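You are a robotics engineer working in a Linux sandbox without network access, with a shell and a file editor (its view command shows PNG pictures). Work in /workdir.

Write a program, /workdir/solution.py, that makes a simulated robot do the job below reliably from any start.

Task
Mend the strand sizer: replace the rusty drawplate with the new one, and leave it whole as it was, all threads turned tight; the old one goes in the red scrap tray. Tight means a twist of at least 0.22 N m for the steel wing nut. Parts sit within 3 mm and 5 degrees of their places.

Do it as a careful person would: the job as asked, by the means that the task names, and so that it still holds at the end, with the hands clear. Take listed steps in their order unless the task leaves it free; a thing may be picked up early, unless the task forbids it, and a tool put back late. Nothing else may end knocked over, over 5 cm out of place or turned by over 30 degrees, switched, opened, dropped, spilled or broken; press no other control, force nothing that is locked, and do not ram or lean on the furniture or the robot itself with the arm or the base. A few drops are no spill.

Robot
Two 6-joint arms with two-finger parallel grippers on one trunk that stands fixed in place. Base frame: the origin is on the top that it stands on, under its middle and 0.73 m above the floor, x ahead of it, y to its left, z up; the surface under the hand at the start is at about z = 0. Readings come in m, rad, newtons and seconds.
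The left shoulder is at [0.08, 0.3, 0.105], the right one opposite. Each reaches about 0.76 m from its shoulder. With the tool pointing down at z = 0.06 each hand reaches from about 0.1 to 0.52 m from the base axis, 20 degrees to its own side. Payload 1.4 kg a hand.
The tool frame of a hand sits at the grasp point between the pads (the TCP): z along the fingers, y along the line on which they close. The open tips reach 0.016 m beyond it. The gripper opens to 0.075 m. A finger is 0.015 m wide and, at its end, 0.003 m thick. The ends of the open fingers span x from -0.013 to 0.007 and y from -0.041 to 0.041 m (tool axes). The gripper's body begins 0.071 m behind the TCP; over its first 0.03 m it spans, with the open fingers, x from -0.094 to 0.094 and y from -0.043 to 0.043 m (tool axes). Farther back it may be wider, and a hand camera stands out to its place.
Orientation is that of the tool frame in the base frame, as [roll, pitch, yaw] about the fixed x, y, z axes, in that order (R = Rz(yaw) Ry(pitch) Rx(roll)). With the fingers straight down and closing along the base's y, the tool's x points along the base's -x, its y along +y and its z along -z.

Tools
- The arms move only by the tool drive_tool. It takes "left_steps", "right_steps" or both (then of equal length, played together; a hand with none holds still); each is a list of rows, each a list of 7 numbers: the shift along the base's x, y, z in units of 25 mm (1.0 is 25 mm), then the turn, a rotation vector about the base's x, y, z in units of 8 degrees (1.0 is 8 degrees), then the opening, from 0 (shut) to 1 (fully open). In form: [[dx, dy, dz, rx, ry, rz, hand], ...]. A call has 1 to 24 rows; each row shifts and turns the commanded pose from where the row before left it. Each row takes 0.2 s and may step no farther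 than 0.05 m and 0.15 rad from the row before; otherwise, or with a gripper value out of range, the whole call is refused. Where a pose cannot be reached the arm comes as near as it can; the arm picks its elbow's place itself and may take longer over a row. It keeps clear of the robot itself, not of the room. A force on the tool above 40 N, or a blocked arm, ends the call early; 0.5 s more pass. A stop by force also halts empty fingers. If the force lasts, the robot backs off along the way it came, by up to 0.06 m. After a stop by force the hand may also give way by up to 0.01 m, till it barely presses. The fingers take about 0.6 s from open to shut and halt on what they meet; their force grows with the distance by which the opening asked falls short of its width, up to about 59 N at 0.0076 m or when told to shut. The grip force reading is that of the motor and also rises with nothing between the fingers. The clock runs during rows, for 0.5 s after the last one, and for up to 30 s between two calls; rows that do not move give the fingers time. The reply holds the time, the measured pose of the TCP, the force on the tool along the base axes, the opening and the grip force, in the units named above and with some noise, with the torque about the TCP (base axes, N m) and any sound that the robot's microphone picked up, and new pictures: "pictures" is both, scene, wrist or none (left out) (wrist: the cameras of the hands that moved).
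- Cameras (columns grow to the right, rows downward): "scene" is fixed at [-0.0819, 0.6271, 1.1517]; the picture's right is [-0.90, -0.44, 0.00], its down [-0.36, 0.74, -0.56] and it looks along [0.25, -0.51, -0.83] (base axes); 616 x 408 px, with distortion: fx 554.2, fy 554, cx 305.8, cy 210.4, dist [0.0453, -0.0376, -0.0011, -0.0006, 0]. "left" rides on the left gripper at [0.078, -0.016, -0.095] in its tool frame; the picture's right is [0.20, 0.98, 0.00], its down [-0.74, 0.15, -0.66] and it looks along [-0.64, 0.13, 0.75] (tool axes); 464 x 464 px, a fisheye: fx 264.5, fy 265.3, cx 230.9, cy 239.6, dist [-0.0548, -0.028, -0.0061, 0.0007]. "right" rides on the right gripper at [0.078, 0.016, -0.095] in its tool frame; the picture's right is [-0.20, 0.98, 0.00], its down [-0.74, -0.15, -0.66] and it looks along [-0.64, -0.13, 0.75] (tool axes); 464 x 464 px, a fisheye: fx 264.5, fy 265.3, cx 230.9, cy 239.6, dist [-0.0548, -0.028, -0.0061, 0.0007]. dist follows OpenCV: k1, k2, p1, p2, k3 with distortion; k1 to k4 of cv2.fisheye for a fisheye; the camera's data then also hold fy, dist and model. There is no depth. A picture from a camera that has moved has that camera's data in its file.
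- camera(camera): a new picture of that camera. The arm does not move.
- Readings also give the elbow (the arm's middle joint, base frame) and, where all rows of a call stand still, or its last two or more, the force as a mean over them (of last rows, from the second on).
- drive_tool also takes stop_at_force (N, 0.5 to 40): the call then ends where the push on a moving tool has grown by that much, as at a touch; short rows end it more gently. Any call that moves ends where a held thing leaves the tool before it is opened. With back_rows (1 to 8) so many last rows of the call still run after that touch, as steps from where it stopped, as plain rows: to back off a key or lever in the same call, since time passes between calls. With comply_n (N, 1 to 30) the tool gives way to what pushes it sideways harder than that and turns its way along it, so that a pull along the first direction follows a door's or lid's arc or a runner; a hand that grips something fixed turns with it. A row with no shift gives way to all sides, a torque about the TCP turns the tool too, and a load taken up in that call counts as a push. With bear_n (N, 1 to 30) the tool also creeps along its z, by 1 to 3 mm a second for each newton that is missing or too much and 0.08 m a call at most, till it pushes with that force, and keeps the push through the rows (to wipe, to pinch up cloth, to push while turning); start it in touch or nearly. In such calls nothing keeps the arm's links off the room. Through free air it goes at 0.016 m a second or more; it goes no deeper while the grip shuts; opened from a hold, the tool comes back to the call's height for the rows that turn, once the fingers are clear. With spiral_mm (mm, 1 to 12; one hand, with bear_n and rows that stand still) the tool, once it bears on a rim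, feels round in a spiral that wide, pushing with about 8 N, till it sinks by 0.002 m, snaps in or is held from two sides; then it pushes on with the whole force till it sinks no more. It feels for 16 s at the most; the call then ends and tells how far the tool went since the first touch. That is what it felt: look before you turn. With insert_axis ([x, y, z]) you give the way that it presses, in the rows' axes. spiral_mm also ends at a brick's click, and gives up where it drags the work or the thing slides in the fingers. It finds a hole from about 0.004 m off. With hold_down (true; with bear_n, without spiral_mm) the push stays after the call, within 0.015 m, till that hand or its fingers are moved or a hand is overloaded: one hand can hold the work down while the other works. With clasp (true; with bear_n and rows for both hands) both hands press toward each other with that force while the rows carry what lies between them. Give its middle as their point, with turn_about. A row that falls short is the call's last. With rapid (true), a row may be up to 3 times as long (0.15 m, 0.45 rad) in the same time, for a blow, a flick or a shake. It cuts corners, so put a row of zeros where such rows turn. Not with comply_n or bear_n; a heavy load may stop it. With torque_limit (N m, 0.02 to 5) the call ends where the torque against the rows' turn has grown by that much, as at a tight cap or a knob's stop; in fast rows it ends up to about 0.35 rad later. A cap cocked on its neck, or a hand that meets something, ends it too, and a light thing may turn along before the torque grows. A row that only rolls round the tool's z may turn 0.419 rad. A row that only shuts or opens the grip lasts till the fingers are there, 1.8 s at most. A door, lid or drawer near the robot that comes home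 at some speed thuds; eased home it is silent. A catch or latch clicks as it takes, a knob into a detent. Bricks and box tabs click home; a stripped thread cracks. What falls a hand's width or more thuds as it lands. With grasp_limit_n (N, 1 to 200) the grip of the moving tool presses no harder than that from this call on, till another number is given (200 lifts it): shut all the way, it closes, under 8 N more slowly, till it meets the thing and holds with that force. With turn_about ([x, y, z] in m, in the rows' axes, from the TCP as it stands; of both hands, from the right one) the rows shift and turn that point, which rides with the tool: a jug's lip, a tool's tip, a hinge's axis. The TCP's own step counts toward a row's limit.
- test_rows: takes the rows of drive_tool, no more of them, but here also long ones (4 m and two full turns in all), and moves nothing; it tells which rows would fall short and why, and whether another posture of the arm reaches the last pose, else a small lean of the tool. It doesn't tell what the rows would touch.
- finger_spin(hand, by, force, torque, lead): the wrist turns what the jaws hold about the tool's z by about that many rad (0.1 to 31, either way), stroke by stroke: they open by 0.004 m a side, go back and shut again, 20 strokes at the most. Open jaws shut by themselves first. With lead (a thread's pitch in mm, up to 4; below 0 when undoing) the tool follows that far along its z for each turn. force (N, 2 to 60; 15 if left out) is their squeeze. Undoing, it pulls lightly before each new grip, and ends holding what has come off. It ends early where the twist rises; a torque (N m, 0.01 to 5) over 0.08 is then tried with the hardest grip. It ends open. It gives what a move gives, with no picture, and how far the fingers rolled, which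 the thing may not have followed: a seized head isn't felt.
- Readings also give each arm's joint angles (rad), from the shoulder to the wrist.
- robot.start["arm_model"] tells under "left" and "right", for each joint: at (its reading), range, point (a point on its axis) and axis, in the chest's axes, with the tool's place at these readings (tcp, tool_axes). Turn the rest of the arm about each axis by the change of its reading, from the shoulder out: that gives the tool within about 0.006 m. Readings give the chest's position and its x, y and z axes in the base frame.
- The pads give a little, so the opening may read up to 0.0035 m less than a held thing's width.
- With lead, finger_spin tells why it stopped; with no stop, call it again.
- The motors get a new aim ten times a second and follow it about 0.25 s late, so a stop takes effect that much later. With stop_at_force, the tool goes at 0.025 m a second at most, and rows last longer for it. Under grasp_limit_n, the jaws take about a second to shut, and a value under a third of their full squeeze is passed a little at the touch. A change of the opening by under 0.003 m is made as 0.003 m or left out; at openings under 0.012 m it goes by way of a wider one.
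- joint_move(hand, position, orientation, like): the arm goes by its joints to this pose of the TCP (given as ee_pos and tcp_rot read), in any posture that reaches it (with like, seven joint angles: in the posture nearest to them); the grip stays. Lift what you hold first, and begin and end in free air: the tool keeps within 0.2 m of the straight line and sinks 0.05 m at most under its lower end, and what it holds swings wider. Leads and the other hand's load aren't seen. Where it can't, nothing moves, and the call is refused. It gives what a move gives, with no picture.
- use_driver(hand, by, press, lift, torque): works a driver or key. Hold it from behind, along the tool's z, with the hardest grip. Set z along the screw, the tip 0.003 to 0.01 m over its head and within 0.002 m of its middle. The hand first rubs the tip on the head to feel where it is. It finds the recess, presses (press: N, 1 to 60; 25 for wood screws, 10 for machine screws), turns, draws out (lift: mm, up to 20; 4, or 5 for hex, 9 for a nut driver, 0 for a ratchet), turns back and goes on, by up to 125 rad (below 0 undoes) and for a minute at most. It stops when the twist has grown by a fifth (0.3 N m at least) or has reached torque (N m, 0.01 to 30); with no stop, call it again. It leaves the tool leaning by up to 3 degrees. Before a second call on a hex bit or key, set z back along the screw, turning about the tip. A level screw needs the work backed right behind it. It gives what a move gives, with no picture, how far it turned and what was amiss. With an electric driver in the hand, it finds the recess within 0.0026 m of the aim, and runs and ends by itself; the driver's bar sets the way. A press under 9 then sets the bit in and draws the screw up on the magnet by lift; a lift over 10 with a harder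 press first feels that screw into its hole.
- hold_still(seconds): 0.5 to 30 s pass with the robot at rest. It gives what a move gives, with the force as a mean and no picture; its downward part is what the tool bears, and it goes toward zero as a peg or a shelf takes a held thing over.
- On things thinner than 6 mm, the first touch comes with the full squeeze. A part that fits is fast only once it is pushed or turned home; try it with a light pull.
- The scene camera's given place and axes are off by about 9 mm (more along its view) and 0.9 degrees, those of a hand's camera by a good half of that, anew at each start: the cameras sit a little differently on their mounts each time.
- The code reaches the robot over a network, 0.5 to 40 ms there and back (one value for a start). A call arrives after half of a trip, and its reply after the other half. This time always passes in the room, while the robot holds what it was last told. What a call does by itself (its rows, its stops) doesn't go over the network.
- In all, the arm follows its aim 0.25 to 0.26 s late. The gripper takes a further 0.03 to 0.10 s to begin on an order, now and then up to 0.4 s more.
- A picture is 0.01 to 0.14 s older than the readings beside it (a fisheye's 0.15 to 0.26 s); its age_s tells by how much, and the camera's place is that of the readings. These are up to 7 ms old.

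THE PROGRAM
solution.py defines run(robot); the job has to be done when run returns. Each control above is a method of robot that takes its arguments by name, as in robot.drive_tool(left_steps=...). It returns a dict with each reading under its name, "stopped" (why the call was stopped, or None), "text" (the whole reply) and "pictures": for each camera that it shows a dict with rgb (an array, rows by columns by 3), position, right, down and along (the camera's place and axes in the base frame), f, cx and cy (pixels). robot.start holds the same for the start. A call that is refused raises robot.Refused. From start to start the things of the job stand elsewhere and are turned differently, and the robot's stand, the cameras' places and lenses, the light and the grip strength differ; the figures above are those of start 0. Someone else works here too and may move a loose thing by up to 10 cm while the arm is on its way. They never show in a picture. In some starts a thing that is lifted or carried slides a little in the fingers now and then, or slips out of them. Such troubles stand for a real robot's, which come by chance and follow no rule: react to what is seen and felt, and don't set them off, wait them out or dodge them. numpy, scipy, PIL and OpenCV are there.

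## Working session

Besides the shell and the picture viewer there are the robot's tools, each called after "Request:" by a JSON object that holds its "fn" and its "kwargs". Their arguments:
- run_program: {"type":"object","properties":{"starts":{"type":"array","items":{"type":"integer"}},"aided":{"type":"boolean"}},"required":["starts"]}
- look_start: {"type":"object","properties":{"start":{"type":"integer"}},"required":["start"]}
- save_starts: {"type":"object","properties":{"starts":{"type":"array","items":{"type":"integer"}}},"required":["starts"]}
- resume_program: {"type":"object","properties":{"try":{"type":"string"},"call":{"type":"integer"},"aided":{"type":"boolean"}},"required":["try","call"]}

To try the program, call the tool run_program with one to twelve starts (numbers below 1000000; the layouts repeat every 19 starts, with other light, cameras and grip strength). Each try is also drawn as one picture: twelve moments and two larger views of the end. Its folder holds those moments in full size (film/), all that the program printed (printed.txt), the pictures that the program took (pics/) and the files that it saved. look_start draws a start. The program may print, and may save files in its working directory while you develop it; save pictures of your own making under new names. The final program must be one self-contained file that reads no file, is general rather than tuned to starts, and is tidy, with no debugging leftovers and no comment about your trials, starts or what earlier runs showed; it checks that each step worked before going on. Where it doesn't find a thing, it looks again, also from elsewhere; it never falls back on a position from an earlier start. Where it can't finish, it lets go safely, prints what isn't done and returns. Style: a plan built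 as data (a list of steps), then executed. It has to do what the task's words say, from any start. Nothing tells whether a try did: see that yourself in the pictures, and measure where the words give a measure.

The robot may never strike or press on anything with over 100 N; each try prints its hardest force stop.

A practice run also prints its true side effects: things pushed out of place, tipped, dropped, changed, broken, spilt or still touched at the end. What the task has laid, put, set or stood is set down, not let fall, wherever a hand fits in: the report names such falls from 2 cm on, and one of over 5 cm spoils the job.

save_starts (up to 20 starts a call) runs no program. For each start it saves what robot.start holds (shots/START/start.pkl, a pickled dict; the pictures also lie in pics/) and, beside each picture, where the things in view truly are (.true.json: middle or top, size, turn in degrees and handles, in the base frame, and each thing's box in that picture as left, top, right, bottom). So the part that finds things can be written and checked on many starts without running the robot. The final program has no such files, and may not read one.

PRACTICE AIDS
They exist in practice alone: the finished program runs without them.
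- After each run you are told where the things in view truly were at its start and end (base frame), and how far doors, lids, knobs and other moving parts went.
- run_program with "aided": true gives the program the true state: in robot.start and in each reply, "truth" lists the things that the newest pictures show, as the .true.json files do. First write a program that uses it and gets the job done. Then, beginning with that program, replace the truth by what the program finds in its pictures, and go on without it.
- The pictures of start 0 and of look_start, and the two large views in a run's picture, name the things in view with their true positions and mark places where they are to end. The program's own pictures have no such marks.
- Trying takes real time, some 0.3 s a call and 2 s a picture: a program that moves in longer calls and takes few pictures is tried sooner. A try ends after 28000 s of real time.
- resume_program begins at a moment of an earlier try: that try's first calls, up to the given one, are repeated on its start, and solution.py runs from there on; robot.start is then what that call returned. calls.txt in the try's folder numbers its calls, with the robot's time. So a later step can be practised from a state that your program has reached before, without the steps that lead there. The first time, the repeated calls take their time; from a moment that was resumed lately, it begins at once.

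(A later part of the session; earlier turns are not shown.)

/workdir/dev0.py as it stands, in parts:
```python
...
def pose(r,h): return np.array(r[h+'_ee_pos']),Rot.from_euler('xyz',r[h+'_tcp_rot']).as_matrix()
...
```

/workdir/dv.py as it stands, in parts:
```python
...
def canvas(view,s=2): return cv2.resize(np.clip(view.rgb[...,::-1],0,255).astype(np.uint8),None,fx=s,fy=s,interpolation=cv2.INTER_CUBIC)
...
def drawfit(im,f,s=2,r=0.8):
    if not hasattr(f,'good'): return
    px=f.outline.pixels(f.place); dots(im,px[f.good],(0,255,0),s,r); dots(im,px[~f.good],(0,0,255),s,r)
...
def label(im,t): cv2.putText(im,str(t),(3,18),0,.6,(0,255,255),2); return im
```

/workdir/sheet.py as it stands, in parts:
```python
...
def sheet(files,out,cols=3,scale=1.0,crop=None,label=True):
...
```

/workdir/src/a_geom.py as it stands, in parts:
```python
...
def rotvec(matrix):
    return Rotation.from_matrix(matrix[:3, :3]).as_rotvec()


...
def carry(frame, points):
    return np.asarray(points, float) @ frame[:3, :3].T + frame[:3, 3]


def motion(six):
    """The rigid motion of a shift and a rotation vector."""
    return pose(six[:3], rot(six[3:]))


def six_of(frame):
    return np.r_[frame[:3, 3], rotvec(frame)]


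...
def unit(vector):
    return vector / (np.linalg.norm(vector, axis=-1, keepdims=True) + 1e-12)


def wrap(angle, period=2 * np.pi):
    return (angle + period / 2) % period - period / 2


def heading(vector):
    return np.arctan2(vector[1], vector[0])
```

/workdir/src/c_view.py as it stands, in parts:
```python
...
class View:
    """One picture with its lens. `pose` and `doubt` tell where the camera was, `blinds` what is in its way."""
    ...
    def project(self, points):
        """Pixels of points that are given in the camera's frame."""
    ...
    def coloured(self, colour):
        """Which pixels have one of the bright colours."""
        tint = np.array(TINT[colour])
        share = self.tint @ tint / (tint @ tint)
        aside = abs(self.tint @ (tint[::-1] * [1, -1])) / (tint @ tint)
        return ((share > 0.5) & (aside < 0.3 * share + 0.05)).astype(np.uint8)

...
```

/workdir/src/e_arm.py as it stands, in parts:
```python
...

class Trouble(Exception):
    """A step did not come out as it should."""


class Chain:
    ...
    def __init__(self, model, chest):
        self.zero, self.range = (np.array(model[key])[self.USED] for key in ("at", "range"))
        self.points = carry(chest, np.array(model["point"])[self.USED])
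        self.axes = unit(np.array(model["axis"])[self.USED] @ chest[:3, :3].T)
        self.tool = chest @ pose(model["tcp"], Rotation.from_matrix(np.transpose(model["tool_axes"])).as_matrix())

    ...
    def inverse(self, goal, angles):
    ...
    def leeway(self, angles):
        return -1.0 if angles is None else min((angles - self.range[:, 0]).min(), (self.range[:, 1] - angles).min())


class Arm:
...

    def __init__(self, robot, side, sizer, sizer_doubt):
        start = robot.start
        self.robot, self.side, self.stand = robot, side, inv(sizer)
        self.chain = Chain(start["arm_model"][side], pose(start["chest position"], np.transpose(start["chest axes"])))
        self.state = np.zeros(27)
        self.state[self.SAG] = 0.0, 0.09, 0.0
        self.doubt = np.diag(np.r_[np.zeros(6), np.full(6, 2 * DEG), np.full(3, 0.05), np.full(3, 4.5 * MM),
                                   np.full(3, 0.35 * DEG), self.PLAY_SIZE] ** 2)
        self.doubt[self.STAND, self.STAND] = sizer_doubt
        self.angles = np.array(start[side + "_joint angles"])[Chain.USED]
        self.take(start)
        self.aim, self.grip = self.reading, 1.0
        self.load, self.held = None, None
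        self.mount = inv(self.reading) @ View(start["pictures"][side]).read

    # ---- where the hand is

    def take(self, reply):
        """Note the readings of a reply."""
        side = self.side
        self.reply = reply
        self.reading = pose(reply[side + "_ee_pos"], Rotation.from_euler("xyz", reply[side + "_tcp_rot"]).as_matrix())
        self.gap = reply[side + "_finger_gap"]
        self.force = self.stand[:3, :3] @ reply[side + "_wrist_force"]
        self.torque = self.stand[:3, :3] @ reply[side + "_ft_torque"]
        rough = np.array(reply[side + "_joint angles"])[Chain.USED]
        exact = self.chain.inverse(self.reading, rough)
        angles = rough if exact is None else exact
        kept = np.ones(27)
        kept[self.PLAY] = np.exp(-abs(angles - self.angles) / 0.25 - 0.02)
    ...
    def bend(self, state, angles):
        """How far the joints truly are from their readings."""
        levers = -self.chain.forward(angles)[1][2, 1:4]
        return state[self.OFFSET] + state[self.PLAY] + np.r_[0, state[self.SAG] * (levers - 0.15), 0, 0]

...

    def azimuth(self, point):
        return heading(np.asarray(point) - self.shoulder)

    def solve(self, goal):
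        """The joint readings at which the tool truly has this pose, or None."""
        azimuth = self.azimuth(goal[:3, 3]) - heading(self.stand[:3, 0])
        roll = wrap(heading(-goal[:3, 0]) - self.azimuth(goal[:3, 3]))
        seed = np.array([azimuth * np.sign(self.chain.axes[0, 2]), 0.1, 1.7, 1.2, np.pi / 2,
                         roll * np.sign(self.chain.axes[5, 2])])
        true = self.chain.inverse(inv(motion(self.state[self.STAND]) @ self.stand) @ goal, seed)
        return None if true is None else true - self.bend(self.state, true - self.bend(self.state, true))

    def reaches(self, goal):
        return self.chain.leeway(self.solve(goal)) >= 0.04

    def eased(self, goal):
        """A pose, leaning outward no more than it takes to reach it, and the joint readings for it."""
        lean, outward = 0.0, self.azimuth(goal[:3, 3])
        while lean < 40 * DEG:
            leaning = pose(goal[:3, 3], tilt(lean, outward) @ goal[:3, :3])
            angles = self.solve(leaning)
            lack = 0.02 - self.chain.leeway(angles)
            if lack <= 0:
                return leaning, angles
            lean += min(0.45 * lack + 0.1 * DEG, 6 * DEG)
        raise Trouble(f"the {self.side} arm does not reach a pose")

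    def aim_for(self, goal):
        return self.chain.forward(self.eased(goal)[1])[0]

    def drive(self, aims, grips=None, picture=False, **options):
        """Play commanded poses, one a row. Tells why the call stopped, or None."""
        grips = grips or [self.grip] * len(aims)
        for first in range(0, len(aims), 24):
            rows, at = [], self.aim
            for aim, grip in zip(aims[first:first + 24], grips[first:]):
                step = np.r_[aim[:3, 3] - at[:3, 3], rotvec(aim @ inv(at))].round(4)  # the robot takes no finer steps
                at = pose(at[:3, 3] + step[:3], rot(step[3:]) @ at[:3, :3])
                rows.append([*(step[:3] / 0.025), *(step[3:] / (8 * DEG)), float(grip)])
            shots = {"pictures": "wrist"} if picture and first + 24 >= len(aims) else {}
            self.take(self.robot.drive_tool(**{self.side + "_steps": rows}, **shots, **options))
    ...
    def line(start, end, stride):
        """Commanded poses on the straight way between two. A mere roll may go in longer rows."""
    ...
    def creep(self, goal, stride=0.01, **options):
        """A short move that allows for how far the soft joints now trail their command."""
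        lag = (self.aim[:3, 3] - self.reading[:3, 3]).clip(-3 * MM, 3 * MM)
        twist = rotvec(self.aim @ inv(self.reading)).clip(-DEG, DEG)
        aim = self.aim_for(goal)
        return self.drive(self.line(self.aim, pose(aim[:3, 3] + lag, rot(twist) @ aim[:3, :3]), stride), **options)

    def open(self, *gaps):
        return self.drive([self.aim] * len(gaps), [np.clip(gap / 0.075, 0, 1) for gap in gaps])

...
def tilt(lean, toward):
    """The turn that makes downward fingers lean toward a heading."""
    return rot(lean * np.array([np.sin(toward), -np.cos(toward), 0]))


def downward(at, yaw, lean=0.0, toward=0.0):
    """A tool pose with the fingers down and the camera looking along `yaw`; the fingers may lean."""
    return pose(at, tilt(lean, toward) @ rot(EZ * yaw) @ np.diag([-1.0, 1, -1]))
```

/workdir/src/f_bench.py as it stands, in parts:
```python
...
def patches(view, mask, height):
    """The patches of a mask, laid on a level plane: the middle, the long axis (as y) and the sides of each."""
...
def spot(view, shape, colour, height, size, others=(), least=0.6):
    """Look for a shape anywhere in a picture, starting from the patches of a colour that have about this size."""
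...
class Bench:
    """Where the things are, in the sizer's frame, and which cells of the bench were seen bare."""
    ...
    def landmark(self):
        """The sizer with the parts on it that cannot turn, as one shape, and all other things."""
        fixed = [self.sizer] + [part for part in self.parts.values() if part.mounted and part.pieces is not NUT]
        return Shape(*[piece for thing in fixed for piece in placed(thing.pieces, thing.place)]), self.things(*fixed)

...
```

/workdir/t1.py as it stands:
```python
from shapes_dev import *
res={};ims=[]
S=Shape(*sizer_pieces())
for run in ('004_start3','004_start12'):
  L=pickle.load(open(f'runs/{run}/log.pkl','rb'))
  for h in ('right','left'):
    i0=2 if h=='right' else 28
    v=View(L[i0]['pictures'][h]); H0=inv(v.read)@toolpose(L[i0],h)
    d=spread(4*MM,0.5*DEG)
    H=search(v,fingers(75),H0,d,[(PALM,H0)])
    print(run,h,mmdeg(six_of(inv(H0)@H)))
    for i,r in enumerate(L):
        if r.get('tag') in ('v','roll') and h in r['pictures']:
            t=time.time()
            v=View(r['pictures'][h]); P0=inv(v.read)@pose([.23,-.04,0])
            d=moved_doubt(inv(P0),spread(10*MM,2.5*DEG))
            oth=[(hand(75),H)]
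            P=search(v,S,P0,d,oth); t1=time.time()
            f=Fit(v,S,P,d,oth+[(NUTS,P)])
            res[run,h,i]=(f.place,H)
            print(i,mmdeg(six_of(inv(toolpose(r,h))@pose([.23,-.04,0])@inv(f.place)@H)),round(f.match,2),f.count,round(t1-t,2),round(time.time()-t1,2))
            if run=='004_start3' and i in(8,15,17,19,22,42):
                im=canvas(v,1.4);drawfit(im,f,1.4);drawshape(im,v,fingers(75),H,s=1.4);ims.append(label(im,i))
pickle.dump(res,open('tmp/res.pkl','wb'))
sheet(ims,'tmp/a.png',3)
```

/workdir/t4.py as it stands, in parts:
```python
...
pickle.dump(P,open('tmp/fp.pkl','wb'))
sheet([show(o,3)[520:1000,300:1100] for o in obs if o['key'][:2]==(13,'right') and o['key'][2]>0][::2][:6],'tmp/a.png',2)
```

```bash
cd /workdir && cat src/f_bench.py exp.py dv.py tmp/t1.py solution.py
```

```text
from e_arm import *  # dev


# ---------------------------------------------------------------- what is known of the bench

def on_top(shift, turn):
    """The doubt of a thing that stands on a level top."""
    return spread(np.array([shift, shift, 0.3 * MM]), np.array([0.2 * DEG, 0.2 * DEG, turn]))


def upright(place):
    return pose(place[:3, 3]) @ spin(heading(place[:3, 0]))


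def patches(view, mask, height):
    """The patches of a mask, laid on a level plane: the middle, the long axis (as y) and the sides of each."""
    flat = cv2.morphologyEx(view.overhead(mask, height), cv2.MORPH_CLOSE, np.ones((3, 3), np.uint8))
    for contour in cv2.findContours(flat, cv2.RETR_EXTERNAL, cv2.CHAIN_APPROX_SIMPLE)[0]:
        middle, sides, angle = cv2.minAreaRect(contour)
        yaw = wrap(angle * DEG + (sides[0] > sides[1]) * np.pi / 2, np.pi)
        yield pose([*(np.array(middle) * CELL - SPAN), 0]) @ spin(yaw), (np.sort(sides) + 1) * CELL


def sighting(view, shape, place, doubt, others, wide=False):
    """Fit a shape near a pose on the bench. The fit's `found` is the pose at which it is seen."""
    seen = inv(view.pose) @ place
    doubt = doubt + moved_doubt(inv(seen), view.doubt)
    others = view.blinds + [(other.shape, inv(view.pose) @ other.place) for other in others]
    fit = Fit(view, shape, search(view, shape, seen, doubt, others) if wide else seen, doubt, others)
    fit.found = view.pose @ fit.place
    return fit


def spot(view, shape, colour, height, size, others=(), least=0.6):
    """Look for a shape anywhere in a picture, starting from the patches of a colour that have about this size."""
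    guesses = [(abs(np.log(sides / size)).sum(), place) for place, sides in patches(view, view.coloured(colour), height)
               if 0.45 * size[1] < sides[1] < 1.6 * size[1] + 0.02 and 0.4 * size[0] < sides[0] < 2.5 * size[0] + 0.02]
    fits = [sighting(view, shape, place, on_top(4 * MM + 0.05 * size[1], 6 * DEG), others, wide=True)
            for _, place in sorted(guesses, key=lambda guess: guess[0])[:3]]
    return max((fit for fit in fits if fit.match >= least and fit.count >= 15), key=lambda fit: fit.match, default=None)


class Bench:
    """Where the things are, in the sizer's frame, and which cells of the bench were seen bare."""

    def __init__(self):
        self.sizer, self.robot = Thing("sizer", FRAME + STUDS, pose()), Thing("robot", ROBOT)
        self.tray, self.rack = Thing("scrap tray", TRAY), Thing("plate rack", RACK)
        parts = [nut("right wing nut", -STUD_Y), nut("left wing nut", STUD_Y), collar("right collar", -STUD_Y),
                 collar("left collar", STUD_Y), bar("clamp bar"), plate("rusty plate", OLD_PLATE),
                 plate("new plate", NEW_PLATE)]
        self.parts = {part.name: part for part in parts}
        self.parts["new plate"].place, self.parts["new plate"].mounted = None, False
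        self.bare = np.zeros(GRID.shape[:2], bool)

    def things(self, *but):
        things = [self.sizer, self.tray, self.rack, *self.parts.values()]
        return [thing for thing in things if thing.place is not None and thing not in but]

    def landmark(self):
        """The sizer with the parts on it that cannot turn, as one shape, and all other things."""
        fixed = [self.sizer] + [part for part in self.parts.values() if part.mounted and part.pieces is not NUT]
        return Shape(*[piece for thing in fixed for piece in placed(thing.pieces, thing.place)]), self.things(*fixed)

    def clearance(self, points, *but):
        return min(thing.distance(points).min() for thing in [self.robot, *self.things(*but)])

    # ---- seeing

    def look(self, arm):
        """Take a hand picture, and learn from it where the hand is and how it holds its load."""
        view = arm.picture()
        view.blinds = [(fingers(arm.gap), arm.hand), (PALM, arm.hand)]
        load = [(arm.load.shape, arm.hand @ arm.held)] if arm.load else []
        view.blinds += load
        view.pose, view.doubt = arm.expect(arm.camera_at)
        shape, others = self.landmark()
        unsure = np.trace(view.doubt[:3, :3]) > (4 * MM) ** 2
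        for wide in (True,) if unsure else (False, True):
            view.fit = fit = sighting(view, shape, pose(), spread(0.5 * MM, 0.2 * DEG), others, wide)
            view.located = fit.match > 0.65 and fit.count > 60
            if view.located or len(fit.outline.points) < 70:
                break
        if view.located:
            arm.learn(lambda state: inv(arm.camera_at(state)), fit)
            view.pose, view.doubt = arm.expect(arm.camera_at)
        self.note_bare(view)
        return view

    def note_bare(self, view):
        view.bare = bare_cells(view)
        self.bare |= view.bare

    def sight(self, view, thing, doubt, wide=False):
        return sighting(view, thing.shape, thing.place, doubt, self.things(thing), wide)


def bare_cells(view):
    """The cells that show nothing but the bench's plain top."""
    level = cv2.GaussianBlur(view.rgb.mean(2), (0, 0), 1.0)
    grey = np.linalg.norm(view.tint, axis=2) < 0.13
    near = view.overhead(level * grey)[np.linalg.norm(GRID, axis=2) < 0.2]
    if (near > 60).sum() < 200:
        return np.zeros(GRID.shape[:2], bool)
    usual = np.median(near[near > 60])
    ripple = cv2.morphologyEx(level, cv2.MORPH_GRADIENT, np.ones((3, 3), np.uint8))
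    plain = grey & (level > 0.6 * usual) & (level < 1.3 * usual) & (ripple < 0.14 * usual)
    flat = view.overhead(plain.astype(np.uint8)) * (np.linalg.norm(GRID - view.pose[:3, 3], axis=2) < 2.2 * view.pose[2, 3])
    return cv2.morphologyEx(flat, cv2.MORPH_OPEN, np.ones((9, 9), np.uint8)) > 0
from dv import *
from e_arm import *
import os
class Rec:
    """wraps the robot, logs the calls"""
    def __init__(s,robot): s.robot=robot;s.start=robot.start;s.Refused=robot.Refused;s.log=[('start',{},robot.start)];s.truth=robot.start.get('truth')
    def __getattr__(s,n):
        def f(**k):
            r=getattr(s.robot,n)(**k);s.log.append((n,k,r))
            if r.get('truth'): s.truth=r['truth']
            ex=[l for l in r['text'].split('\n') if l and not l.startswith(('left_','right_','chest','clock','right joints','left joints','stops so','taken'))]
            if ex: print('   !',len(s.log)-1,ex)
            return r
        return f
def begin(robot,main):
    sys.stdout=open('out.txt','w',buffering=1);R=Rec(robot)
    try: main(R)
    finally:
        pickle.dump(R.log,open('log.pkl','wb'));sys.stdout=sys.__stdout__
def tr(R,name): return [(t['centre'],t['yaw'],t['tilt']) for t in R.truth if t['name']==name]
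def calib_fingers(arm,v):
    H,d=arm.expect(arm.hand_at);S=fingers(arm.gap)
    f=Fit(v,S,search(v,S,H,d,[(PALM,H)],tries=400),d,[(PALM,H)]);arm.learn(arm.hand_at,f);print('fingers',round(f.match,2),mmdeg(arm.state[arm.MOUNT]))
def locate(arm,v,S,others=(),wide=False,name=None):
    pred=lambda s: inv(arm.camera_at(s));P,d=arm.expect(pred);before=arm.tool
    oth=lambda P:[(fingers(arm.gap),arm.hand),(PALM,arm.hand)]+[(s,P@p) for s,p in others]
    P1=search(v,S,P,d,oth(P)) if wide else P
    f=Fit(v,S,P1,d,oth(P1));arm.learn(pred,f)
    print('  locate',round(f.match,2),f.count,'jump',np.r_[(arm.tool-before)[:3,3]*1000,np.degrees(rotvec(arm.tool@inv(before)))])
    if name:
        im=canvas(v);drawfit(im,f)
        for s,p in others: drawshape(im,v,s,f.place@p,oth(f.place)[:2],r=.5)
        cv2.imwrite(name+'.png',im)
    return f
def err(arm,goal): return np.r_[(arm.tool-goal)[:3,3]*1000,np.degrees(rotvec(arm.tool@inv(goal)))]
def lag(arm): return np.r_[(arm.reading-arm.aim)[:3,3]*1000,np.degrees(rotvec(arm.reading@inv(arm.aim)))]
def raised(p,y,z): return placed(p,pose((0,y*MM,z*MM)))
WHOLE=Shape(*FRAME,*raised(OLD_PLATE,0,24),*raised(BAR,0,80),*raised(COLLAR,74,96),*raised(COLLAR,-74,96))
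NUTS=Shape(*NUT)
def save_state(name,*arms):
    pickle.dump([{k:v for k,v in a.__dict__.items() if k not in('robot','reply')} for a in arms],open('/workdir/tmp/'+name+'.pkl','wb'))
def load_state(name,R):
    out=[]
    for d in pickle.load(open('/workdir/tmp/'+name+'.pkl','rb')):
        a=Arm.__new__(Arm);a.__dict__.update(d);a.robot=R
        if a.side+'_ee_pos' in R.start: a.take(R.start)
        out.append(a)
    return out
def rolled(start,a,rise=0):
    n=int(np.ceil(abs(a)/.41));return [shifted(start@spin(-a*(i+1)/n),EZ*rise*(i+1)/n) for i in range(n)]
import sys; sys.path[:0]=['/workdir/src','/workdir']
import pickle, time
from c_view import *
from sheet import sheet
np.set_printoptions(precision=2,suppress=True,linewidth=170)
def toolpose(r,h): return pose(r[h+'_ee_pos'],Rotation.from_euler('xyz',r[h+'_tcp_rot']).as_matrix())
def canvas(view,s=2): return cv2.resize(np.clip(view.rgb[...,::-1],0,255).astype(np.uint8),None,fx=s,fy=s,interpolation=cv2.INTER_CUBIC)
def dots(im,px,col,s=2,r=1):
    for p in px: cv2.circle(im,tuple(np.round(((p+.5)*s-.5)*16).astype(int).tolist()),int(r*16),col,-1,cv2.LINE_AA,4)
def drawshape(im,view,shape,place,others=(),col=(255,0,255),s=2,r=0.7):
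    o=Outline(view,shape,place,others,spacing=2.5,margin=0.5); dots(im,o.pixels(place),col,s,r)
def drawfit(im,f,s=2,r=0.8):
    if not hasattr(f,'good'): return
    px=f.outline.pixels(f.place); dots(im,px[f.good],(0,255,0),s,r); dots(im,px[~f.good],(0,0,255),s,r)
def mmdeg(x): return np.r_[x[:3]*1000,np.degrees(x[3:])]
def label(im,t): cv2.putText(im,str(t),(3,18),0,.6,(0,255,255),2); return im
import sys; sys.path.insert(0,'/workdir')
from dv import *
from f_bench import *
import json,glob
ims=[]
for s in range(19):
    st=pickle.load(open(f'shots/{s}/start.pkl','rb'));t=json.load(open(glob.glob(f'shots/{s}/pics/*scene.true.json')[0]));t=t if isinstance(t,list) else t['things']
    c=[x['centre'] for x in t if x['name']=='green clamp bar'][0]
    t0=time.time();v=View(st['pictures']['scene']);B=Bench();shape,oth=B.landmark()
    f=spot(v,shape,'green',.094,np.array([.034,.184]),least=.4)
    if f is None: print(s,'none');continue
    P=f.found;print(s,round(f.match,2),f.count,(P[:3,3]-[c[0],c[1],0])*1000,np.degrees(rotvec(P)),round(time.time()-t0,1),end=' ')
    v.pose=inv(f.place);v.doubt=spread(1*MM,.1*DEG)
    tr=spot(v,B.tray.shape,'red',.015,np.array([.12,.17]),[B.sizer],.4)
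    rk=spot(v,Shape(*RACK,*placed(NEW_PLATE,pose((0,0,.006)))),'wood',.01,np.array([.05,.15]),[B.sizer],.4)
    for x in (tr,rk): print('|',None if x is None else (round(x.match,2),x.count,x.found[:3,3]*1000,round(np.degrees(heading(x.found[:3,0])),1)),end='')
    print()
    top=np.dstack([v.overhead(v.rgb[...,k].copy()) for k in (2,1,0)]).clip(0,255).astype(np.uint8);b=bare_cells(v);top[b]=top[b]*.6+np.array([0,100,0])
    ims.append(label(np.ascontiguousarray(top.transpose(1,0,2)[::-1,::-1][60:340,40:400]),s))
ims+=[ims[0]*0]*(20-len(ims))
cv2.imwrite('tmp/s.png',np.vstack([np.hstack(ims[i:i+5]) for i in range(0,20,5)]))
import sys; sys.path.insert(0,'/workdir')
from exp import *
def main(R):
    def go(tag,rows,**k):
        try: r=R.drive_tool(right_steps=rows,**k);print(tag,'ok')
        except R.Refused as e: print(tag,'refused',e)
    for s in (.5,.9,1.1,1.5,2,3,5):
        go(f'shift x {s}',[[s/25,0,0,0,0,2.9,1],[-s/25,0,0,0,0,-2.9,1]])
        go(f'shift z {s}',[[0,0,s/25,0,0,2.9,1],[0,0,-s/25,0,0,-2.9,1]])
    for a in (.3,.6,1,1.5,2,3,5):
        go(f'off {a}',[[0,0,0,a/8,0,2.9,1],[0,0,0,-a/8,0,-2.9,1]])
def run(robot): begin(robot,main)
```

View /workdir/start0/pics/000_scene.png

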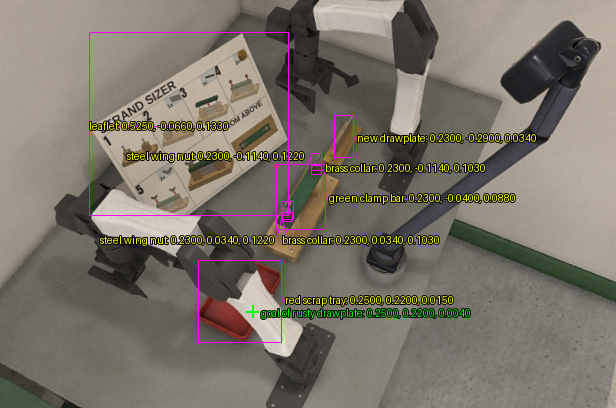

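```bash
cd /workdir && ls shots/17/pics runs/016_start3 runs/008_start3 && cat shots/17/pics/*scene.true.json | head -120; cat sheet.py; nproc; free -g
```

```text
runs/008_start3:
calls.txt
d0.png
d1.png
film
film.png
log.pkl
out.txt
pics
printed.txt
solution.py

runs/016_start3:
calls.txt
film
film.png
log.pkl
out.txt
pics
printed.txt
solution.py

shots/17/pics:
000_left.json
000_left.png
000_left.true.json
000_right.json
000_right.png
000_right.true.json
000_scene.json
000_scene.png
000_scene.true.json
{"time_s": 0.0, "things": [{"name": "new drawplate", "centre": [0.28, -0.24, 0.034], "size": [0.11, 0.003, 0.055], "yaw": -90.0, "tilt": 0, "foot_top_z": [0.006, 0.061], "box": [438, 236, 507, 253]}, {"name": "green clamp bar", "centre": [0.28, 0.01, 0.088], "size": [0.184, 0.034, 0.016], "yaw": -90.0, "tilt": 0, "foot_top_z": [0.08, 0.096], "box": [285, 192, 392, 233]}, {"name": "brass collar", "centre": [0.28, 0.084, 0.103], "size": [0.021, 0.022, 0.014], "yaw": -90.0, "tilt": 0, "foot_top_z": [0.096, 0.11], "box": [291, 198, 303, 209]}, {"name": "brass collar", "centre": [0.28, -0.064, 0.103], "size": [0.021, 0.022, 0.014], "yaw": -90.0, "tilt": 0, "foot_top_z": [0.096, 0.11], "box": [374, 212, 388, 225]}, {"name": "steel wing nut", "centre": [0.28, 0.084, 0.122], "size": [0.049, 0.019, 0.023], "yaw": -90.0, "tilt": 0, "foot_top_z": [0.11, 0.133], "box": [283, 194, 312, 205]}, {"name": "steel wing nut", "centre": [0.28, -0.064, 0.122], "size": [0.049, 0.019, 0.023], "yaw": -90.0, "tilt": 0, "foot_top_z": [0.11, 0.133], "box": [368, 210, 398, 223]}, {"name": "sizer scrap", "top": [0.3, 0.27, 0.004], "size": [0.164, 0.114], "yaw": -90.0}, {"name": "red scrap tray", "centre": [0.3, 0.27, 0.015], "size": [0.17, 0.12, 0.03], "yaw": -90.0, "tilt": 0, "foot_top_z": [0.0, 0.03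], "box": [155, 144, 255, 222]}, {"name": "leaflet", "centre": [0.566, -0.117, 0.133], "size": [0.42, 0.193, 0.265], "yaw": -109.0, "tilt": 0, "foot_top_z": [0.0, 0.265], "box": [311, -2, 582, 187]}]}import cv2, numpy as np, sys
def sheet(files,out,cols=3,scale=1.0,crop=None,label=True):
    ims=[]
    for f in files:
        im=cv2.imread(f) if isinstance(f,str) else f
        if crop: im=im[crop[1]:crop[3],crop[0]:crop[2]]
        im=cv2.resize(im,None,fx=scale,fy=scale,interpolation=cv2.INTER_CUBIC)
        if isinstance(f,str) and label: cv2.putText(im,f.split('/')[-1][:-4],(3,14),0,0.5,(0,255,255),1)
        ims.append(im)
    H=max(i.shape[0] for i in ims); W=max(i.shape[1] for i in ims)
    ims=[cv2.copyMakeBorder(i,0,H-i.shape[0],0,W-i.shape[1],0) for i in ims]
    cols=min(cols,len(ims))
    while len(ims)%cols: ims.append(np.zeros_like(ims[0]))
    cv2.imwrite(out,np.vstack([np.hstack(ims[i:i+cols]) for i in range(0,len(ims),cols)]))
if __name__=='__main__':
    sheet(sys.argv[4:],sys.argv[1],int(sys.argv[2]),float(sys.argv[3]))
2
               total        used        free      shared  buff/cache   available
Mem:               3           0           3           0           0           3
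Swap:              0           0           0
```

```bash
cd /workdir && cat > tmp/t2.py <<'E'
import sys; sys.path.insert(0,'/workdir')
from dv import *
from f_bench import *
s=17
st=pickle.load(open(f'shots/{s}/start.pkl','rb'));v=View(st['pictures']['scene'])
im=canvas(v,2);m=v.coloured('green');m2=cv2.resize(m,None,fx=2,fy=2,interpolation=cv2.INTER_NEAREST)>0
im2=im.copy();im2[m2]=(255,0,255)
print([(p[:3,3],sd) for p,sd in patches(v,m,.094)])
print(v.tint[205:215,330:340].mean((0,1)),v.tint[200:230,335])
cv2.imwrite('tmp/a.png',np.vstack([im[200:600],im2[200:600]]))
E
python3 tmp/t2.py
```

```text
[(array([ 0.53, -0.04,  0.  ]), array([0., 0.])), (array([0.28, 0.01, 0.  ]), array([0.04, 0.18])), (array([ 0.52, -0.07,  0.  ]), array([0.01, 0.06])), (array([ 0.5 , -0.11,  0.  ]), array([0.  , 0.01])), (array([ 0.45, -0.21,  0.  ]), array([0.02, 0.07]))]
[-0.33 -0.2 ] [[ 0.01 -0.22]
 [-0.14 -0.24]
 [-0.27 -0.23]
 [-0.33 -0.21]
 [-0.34 -0.21]
 [-0.34 -0.21]
 [-0.33 -0.2 ]
 [-0.33 -0.2 ]
 [-0.33 -0.21]
 [-0.33 -0.2 ]
 [-0.32 -0.2 ]
 [-0.32 -0.2 ]
 [-0.32 -0.2 ]
 [-0.33 -0.2 ]
 [-0.33 -0.2 ]
 [-0.33 -0.2 ]
 [-0.33 -0.2 ]
 [-0.32 -0.2 ]
 [-0.31 -0.2 ]
 [-0.28 -0.21]
 [-0.17 -0.23]
 [-0.01 -0.24]
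 [ 0.1  -0.22]
 [ 0.15 -0.23]
 [ 0.18 -0.25]
 [ 0.18 -0.25]
 [ 0.18 -0.25]
 [ 0.18 -0.25]
 [ 0.18 -0.25]
 [ 0.18 -0.25]]
```

View /workdir/tmp/a.png

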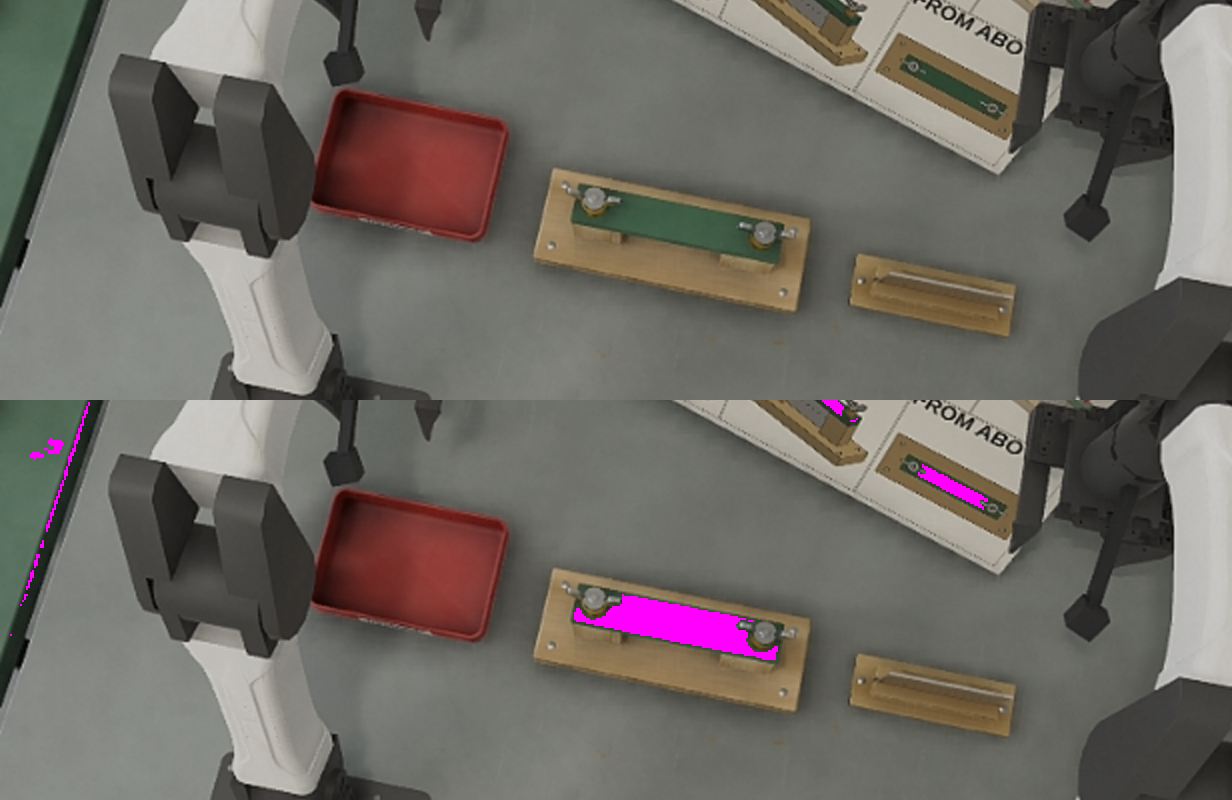

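```bash
cd /workdir && cat > tmp/t2.py <<'E'
import sys; sys.path.insert(0,'/workdir')
from dv import *
from f_bench import *
ims=[]
for s in range(19):
    st=pickle.load(open(f'shots/{s}/start.pkl','rb'));v=View(st['pictures']['scene'])
    B=Bench();shape,oth=B.landmark()
    f=spot(v,shape,'green',.094,np.array([.034,.184]),least=0)
    im=canvas(v,3);drawfit(im,f,3);c=(v.project(carry(f.place,[0,0,.05]))*3).astype(int)
    im=cv2.copyMakeBorder(im,300,300,300,300,0)[c[1]+300-170:c[1]+300+170,c[0]+300-210:c[0]+300+210]
    ims.append(label(np.ascontiguousarray(im),(s,round(f.match,2))))
sheet(ims,'tmp/a.png',4)
E
python3 tmp/t2.py
```

```text
(no output)
```

View /workdir/tmp/a.png

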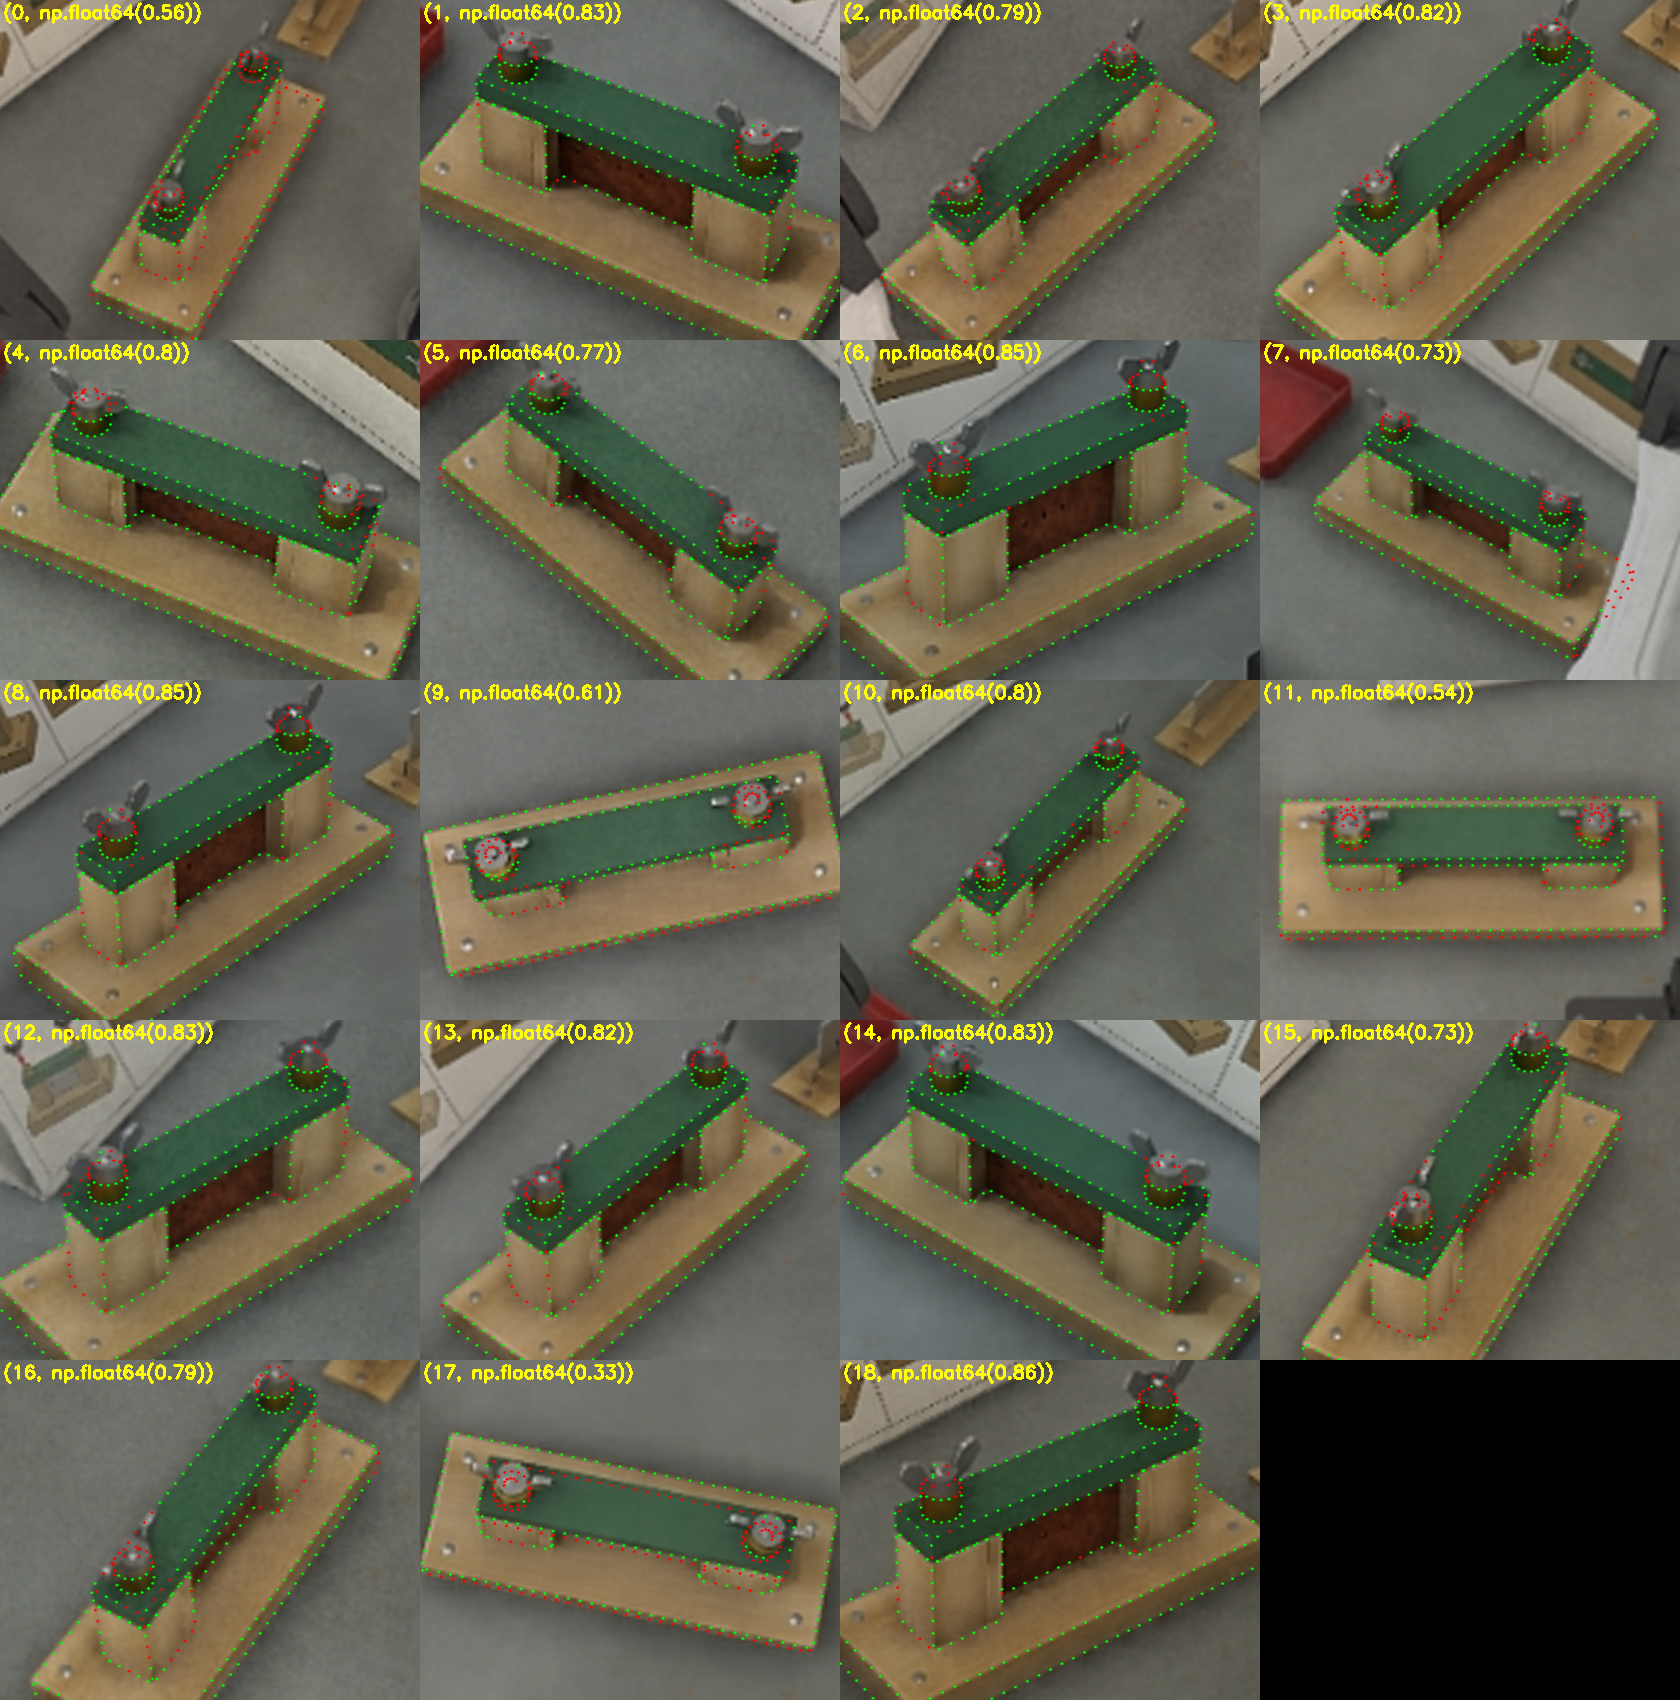

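```bash
cd /workdir && python3 - <<'E'
import re
p='src/e_arm.py';s=open(p).read()
s=s.replace('''    def __init__(self, robot, side, sizer, sizer_doubt):
        start = robot.start
        self.robot, self.side, self.stand = robot, side, inv(sizer)''','''    def __init__(self, robot, side):
        start = robot.start
        self.robot, self.side, self.stand = robot, side, pose()''')
s=s.replace('''        self.doubt[self.STAND, self.STAND] = sizer_doubt
        self.angles = np''','''        self.angles = np''')
s=s.replace('''        self.load, self.held = None, None
''','''        self.load, self.held, self.resting = None, None, False
''')
s=s.replace('''    # ---- where the hand is
''','''    # ---- where the hand is

    def anchor(self, sizer, doubt):
        """From now on, reckon in the frame of the sizer, which has about this pose in the base frame."""
        self.stand = inv(sizer)
        self.doubt[self.STAND, self.STAND] = doubt
''')
a=s.index('    def azimuth(self');b=s.index('    def aim_for')
s=s[:a]+'''    def azimuth(self, point):
        return heading(np.asarray(point) - self.shoulder)

    def polar(self, tool):
        """A tool pose as azimuth and radius round the shoulder, roll, and the two parts of its lean."""
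        azimuth, lean = self.azimuth(tool[:3, 3]), np.cross(-EZ, tool[:3, 2])
        lean = unit(lean) * np.arccos(-tool[2, 2].clip(-1, 1))
        roll = wrap(heading(rot(-lean) @ -tool[:3, 0]) - azimuth)
        return np.array([azimuth, np.linalg.norm((tool[:3, 3] - self.shoulder)[:2]), roll, *lean[:2]])

    def at_polar(self, height, azimuth, radius, roll=0.0, *lean):
        at = np.r_[self.shoulder[:2] + radius * np.array([np.cos(azimuth), np.sin(azimuth)]), height]
        return pose(at, rot([*(lean or (0, 0)), 0]) @ downward(at, azimuth + roll)[:3, :3])

    def solve(self, goal):
        """The joint readings at which the tool truly has this pose, or None."""
        azimuth, _, roll = self.polar(goal)[:3]
        seed = np.array([(azimuth - heading(self.stand[:3, 0])) * np.sign(self.chain.axes[0, 2]), 0.1, 1.7, 1.2,
                         np.pi / 2, roll * np.sign(self.chain.axes[5, 2])])
        true = self.chain.inverse(inv(motion(self.state[self.STAND]) @ self.stand) @ goal, seed)
        return None if true is None else true - self.bend(self.state, true - self.bend(self.state, true))

    def eased(self, goal):
        """A pose, leaning outward no more than it takes to reach it, and the joint readings for it."""
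        lean, (outward, radius, roll) = 0.0, self.polar(goal)[:3]
        while lean < 30 * DEG and abs(roll) < MOST_ROLL and radius < 0.6:
            leaning = pose(goal[:3, 3], tilt(lean, outward) @ goal[:3, :3])
            angles = self.solve(leaning)
            lack = 0.02 - self.chain.leeway(angles)
            if lack <= 0:
                return leaning, angles
            lean += min(0.45 * lack + 0.1 * DEG, 6 * DEG)
        raise Trouble(f"the {self.side} arm does not reach a pose")

    def strain(self, goal):
        """The lean that the arm would have to add to reach a pose."""
        try:
            return np.linalg.norm(rotvec(self.eased(goal)[0] @ inv(goal)))
        except Trouble:
            return np.inf

'''+s[b:]
s=s.replace('''    def open(self, *gaps):''','''    def miss(self, goal):
        """How far the tool is from a pose, with 1 rad counted as 0.06 m."""
        return np.linalg.norm(six_of(inv(self.eased(goal)[0]) @ self.tool) * np.repeat([1, 0.06], 3))

    def settle(self, goal, within=0.7 * MM):
        for _ in range(5):
            if self.miss(goal) < within:
                return
            self.unhindered(self.creep(goal))

    def unhindered(self, stopped):
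        if stopped:
            raise Trouble(f"the {self.side} arm was stopped: {stopped}")

    def relax(self):
        """Take the command back to where the tool is, so that it presses on nothing."""
        self.drive(self.line(self.aim, self.reading, 0.01))

    def open(self, *gaps):''')
s=s.replace('''class Trouble(Exception):''','''MOST_ROLL = 125 * DEG


class Trouble(Exception):''')
open(p,'w').write(s)
E
cat runs/015_start3/solution.py; cat runs/013_start3/solution.py; tail -30 runs/015_start3/out.txt
```

```text
import sys; sys.path.insert(0,'/workdir')
from exp import *
def main(R):
    g=[.1]
    def go(tag,rows,**k):
        r=R.drive_tool(right_steps=rows,**k);print(tag,np.round(np.array(r['right_ee_pos'])*1000,1),np.round(np.degrees(r['right_tcp_rot']),1),r['right_wrist_force'],r['right_ft_torque'],r['stopped'],r['right_finger_gap'],r['right_finger_force'],tr(R,'steel wing nut')[-1]);return r
    def turn(a,**k):
        z=Rotation.from_euler('xyz',R.log[-1][2]['right_tcp_rot']).as_matrix()[:,2];n=int(np.ceil(abs(a)/8))
        go(f'turn {a}',[[0,0,0,*(-z*a/8/n),g[0]]]*n+[[0,0,0,0,0,0,g[0]]]*2)
    go('close',[[0,0,0,0,0,0,g[0]]]*2)
    for i in range(6): turn(4)
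    for i in range(32): turn(-4)
def run(robot): begin(robot,main)
import sys; sys.path.insert(0,'/workdir')
from exp import *
def main(R):
    def go(rows,**k):
        r=R.drive_tool(right_steps=rows,pictures='wrist',**k);print(np.round(np.array(r['right_ee_pos'])*1000,1),np.round(np.degrees(r['right_tcp_rot']),1),r['right_wrist_force'],r['right_ft_torque'],r['stopped'],r['clock'],r['right_finger_gap'],tr(R,'steel wing nut')[-1]);return r
    L=pickle.load(open('/workdir/runs/008_start3/log.pkl','rb'))
    rows=[list(map(float,r)) for r in L[37][1]['right_steps']]
    go(rows[:1]);go(rows[1:10]);go(rows[10:12]);go(rows[12:14]);go(rows[14:16]);go(rows[16:18]);go(rows[18:])
    go([[0,0,.2,0,0,0,rows[-1][6]]]*2);go([[0,0,.2,0,0,0,rows[-1][6]]]*2)
def run(robot): begin(robot,main)
turn -4 [ 229.7 -107.8  129.5] [179.1   1.8 -74.7] [-0.8, -1.6, 0.2] [-0.02, 0.0, 0.08] None 0.0178 51.1 ([0.23, -0.114, 0.122], -78.0, 0)
turn -4 [ 229.8 -107.9  129.5] [178.8   1.7 -79.1] [-0.1, -1.0, 0.1] [0.07, -0.17, 0.08] None 0.0178 50.9 ([0.23, -0.114, 0.122], -82.0, 0)
turn -4 [ 229.9 -108.1  129.5] [178.7   1.5 -82.7] [-0.8, -2.1, -0.9] [0.07, -0.25, 0.08] None 0.0178 50.6 ([0.23, -0.114, 0.122], -85.0, 0)
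turn -4 [ 230.  -108.3  129.5] [178.7   1.5 -86.7] [-0.8, -1.9, -0.3] [0.04, 0.03, 0.12] None 0.0178 50.2 ([0.23, -0.114, 0.122], -89.0, 0)
turn -4 [ 229.9 -107.9  129.6] [178.6   1.2 -90.3] [0.1, -1.9, 0.1] [0.06, 0.05, 0.1] None 0.0178 51.0 ([0.23, -0.114, 0.122], -93.0, 0)
turn -4 [ 230.3 -108.3  129.6] [178.5   0.8 -94.2] [-0.2, -2.7, -0.8] [0.05, 0.09, 0.18] None 0.0178 51.2 ([0.23, -0.114, 0.122], -96.0, 0)
turn -4 [ 230.6 -108.5  129.6] [178.5   1.1 -97.9] [-0.6, -1.1, -0.1] [0.01, 0.1, 0.2] None 0.0178 50.9 ([0.23, -0.114, 0.122], -98.0, 0)
turn -4 [ 230.4 -108.6  129.8] [ 178.6    0.8 -102.4] [0.1, -0.7, -0.3] [0.01, 0.19, 0.05] None 0.0175 51.4 ([0.23, -0.114, 0.122], -98.0, 0)
turn -4 [ 230.7 -108.8  129.7] [ 178.5    0.8 -106.8] [-1.1, -1.0, 0.0] [0.0, -0.02, 0.1] None 0.0175 50.9 ([0.23, -0.114, 0.122], -98.0, 0)
turn -4 [ 230.9 -108.2  129.6] [ 178.5    0.6 -110.5] [0.4, -1.2, -0.6] [0.05, 0.11, 0.04] None 0.0172 51.2 ([0.23, -0.114, 0.122], -98.0, 0)
turn -4 [ 231.  -108.7  129.7] [ 178.6    0.6 -113.7] [-0.6, -0.7, -0.3] [0.0, -0.03, 0.24] None 0.0172 51.0 ([0.23, -0.114, 0.122], -98.0, 0)
turn -4 [ 230.8 -109.3  130.1] [ 178.6    0.4 -117.6] [-1.1, -1.1, -2.6] [0.05, 0.02, 0.31] None 0.0172 50.7 ([0.23, -0.114, 0.122], -102.0, 0)
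turn -4 [ 231.  -109.4  130.1] [ 178.5    0.6 -121.3] [1.1, 3.1, 1.6] [-0.17, 0.11, 0.3] None 0.0172 51.3 ([0.23, -0.114, 0.122], -105.0, 0)
turn -4 [ 231.1 -109.6  130.2] [ 178.3    0.3 -124.5] [-2.0, -2.6, -4.0] [0.06, -0.13, 0.45] None 0.0172 51.3 ([0.23, -0.114, 0.122], -108.0, 0)
turn -4 [ 231.1 -109.7  130.3] [ 178.4    0.  -128.2] [0.2, 2.5, -0.8] [-0.21, 0.1, 0.51] None 0.0172 51.0 ([0.23, -0.114, 0.122], -111.0, 0)
turn -4 [ 231.3 -109.7  130.2] [ 178.5   -0.1 -131.5] [-2.3, -0.4, -2.7] [-0.06, -0.1, 0.57] None 0.0172 51.1 ([0.23, -0.114, 0.122], -114.0, 0)
turn -4 [ 231.3 -109.9  130.2] [ 178.5   -0.1 -134.9] [-3.5, -2.4, -4.2] [0.19, -0.35, 0.67] None 0.0172 50.8 ([0.23, -0.114, 0.122], -118.0, 0)
turn -4 [ 231.3 -110.2  130.2] [ 178.4   -0.1 -138.8] [0.2, 4.0, 2.1] [-0.49, -0.11, 0.81] None 0.0172 50.5 ([0.23, -0.114, 0.122], -121.0, 0)
turn -4 [ 231.5 -110.5  130.1] [ 178.4   -0.2 -142.3] [-1.5, 3.5, 1.1] [-0.13, -0.34, 0.89] None 0.0172 50.8 ([0.23, -0.114, 0.122], -125.0, 0)
turn -4 [ 231.4 -110.7  130.1] [ 178.4   -0.3 -145.9] [-1.4, 2.7, 1.4] [-0.36, -0.25, 0.96] None 0.0175 51.0 ([0.23, -0.114, 0.122], -128.0, 0)
turn -4 [ 231.4 -110.9  130.1] [ 178.5   -0.2 -149.3] [-0.3, 4.1, 1.5] [-0.48, -0.22, 1.07] None 0.0175 50.8 ([0.23, -0.114, 0.122], -131.0, 0)
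turn -4 [ 231.3 -110.9  130.2] [ 178.4   -0.3 -152.8] [-2.3, 0.3, 0.9] [-0.16, -0.39, 1.11] None 0.0175 50.9 ([0.23, -0.114, 0.122], -134.0, 0)
turn -4 [ 230.9 -111.2  130.3] [ 178.5   -0.2 -157.3] [-3.4, 1.1, -0.1] [-0.31, -0.33, 1.06] None 0.0178 51.0 ([0.23, -0.114, 0.122], -139.0, 0)
turn -4 [ 230.9 -111.   130.5] [ 178.7   -0.5 -161.1] [-2.7, 3.0, 0.6] [-0.39, -0.25, 1.18] None 0.0178 50.8 ([0.23, -0.114, 0.122], -142.0, 0)
turn -4 [ 230.7 -111.5  130.4] [ 178.3   -0.5 -163.9] [-3.1, 2.7, 0.2] [-0.34, -0.45, 1.3] None 0.0182 51.2 ([0.23, -0.114, 0.122], -143.0, 0)
turn -4 [ 230.1 -110.9  130.6] [ 178.2   -0.8 -167.8] [-1.8, 3.8, 0.3] [-0.29, -0.39, 1.32] None 0.0195 50.5 ([0.23, -0.114, 0.122], -143.0, 0)
turn -4 [ 229.2 -110.5  130.6] [ 178.5   -1.  -171.6] [-2.5, 3.2, 0.9] [-0.26, -0.44, 1.3] None 0.0208 51.3 ([0.23, -0.114, 0.122], -144.0, 0)
turn -4 [ 228.5 -110.1  130.9] [ 178.4   -1.3 -176.2] [-0.5, 7.0, 1.4] [-0.8, -0.04, 1.33] None 0.0221 50.6 ([0.23, -0.114, 0.122], -144.0, 0)
turn -4 [ 227.8 -109.7  131.1] [178.4  -1.7 179.7] [-1.2, 4.3, 3.7] [-0.3, -0.41, 1.22] None 0.0234 51.2 ([0.23, -0.114, 0.122], -145.0, 0)
turn -4 [ 227.6 -109.6  131.2] [178.1  -1.4 176.9] [-1.3, 5.0, 3.4] [-0.28, -0.4, 1.42] None 0.0241 51.0 ([0.23, -0.114, 0.122], -146.0, 0)
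```

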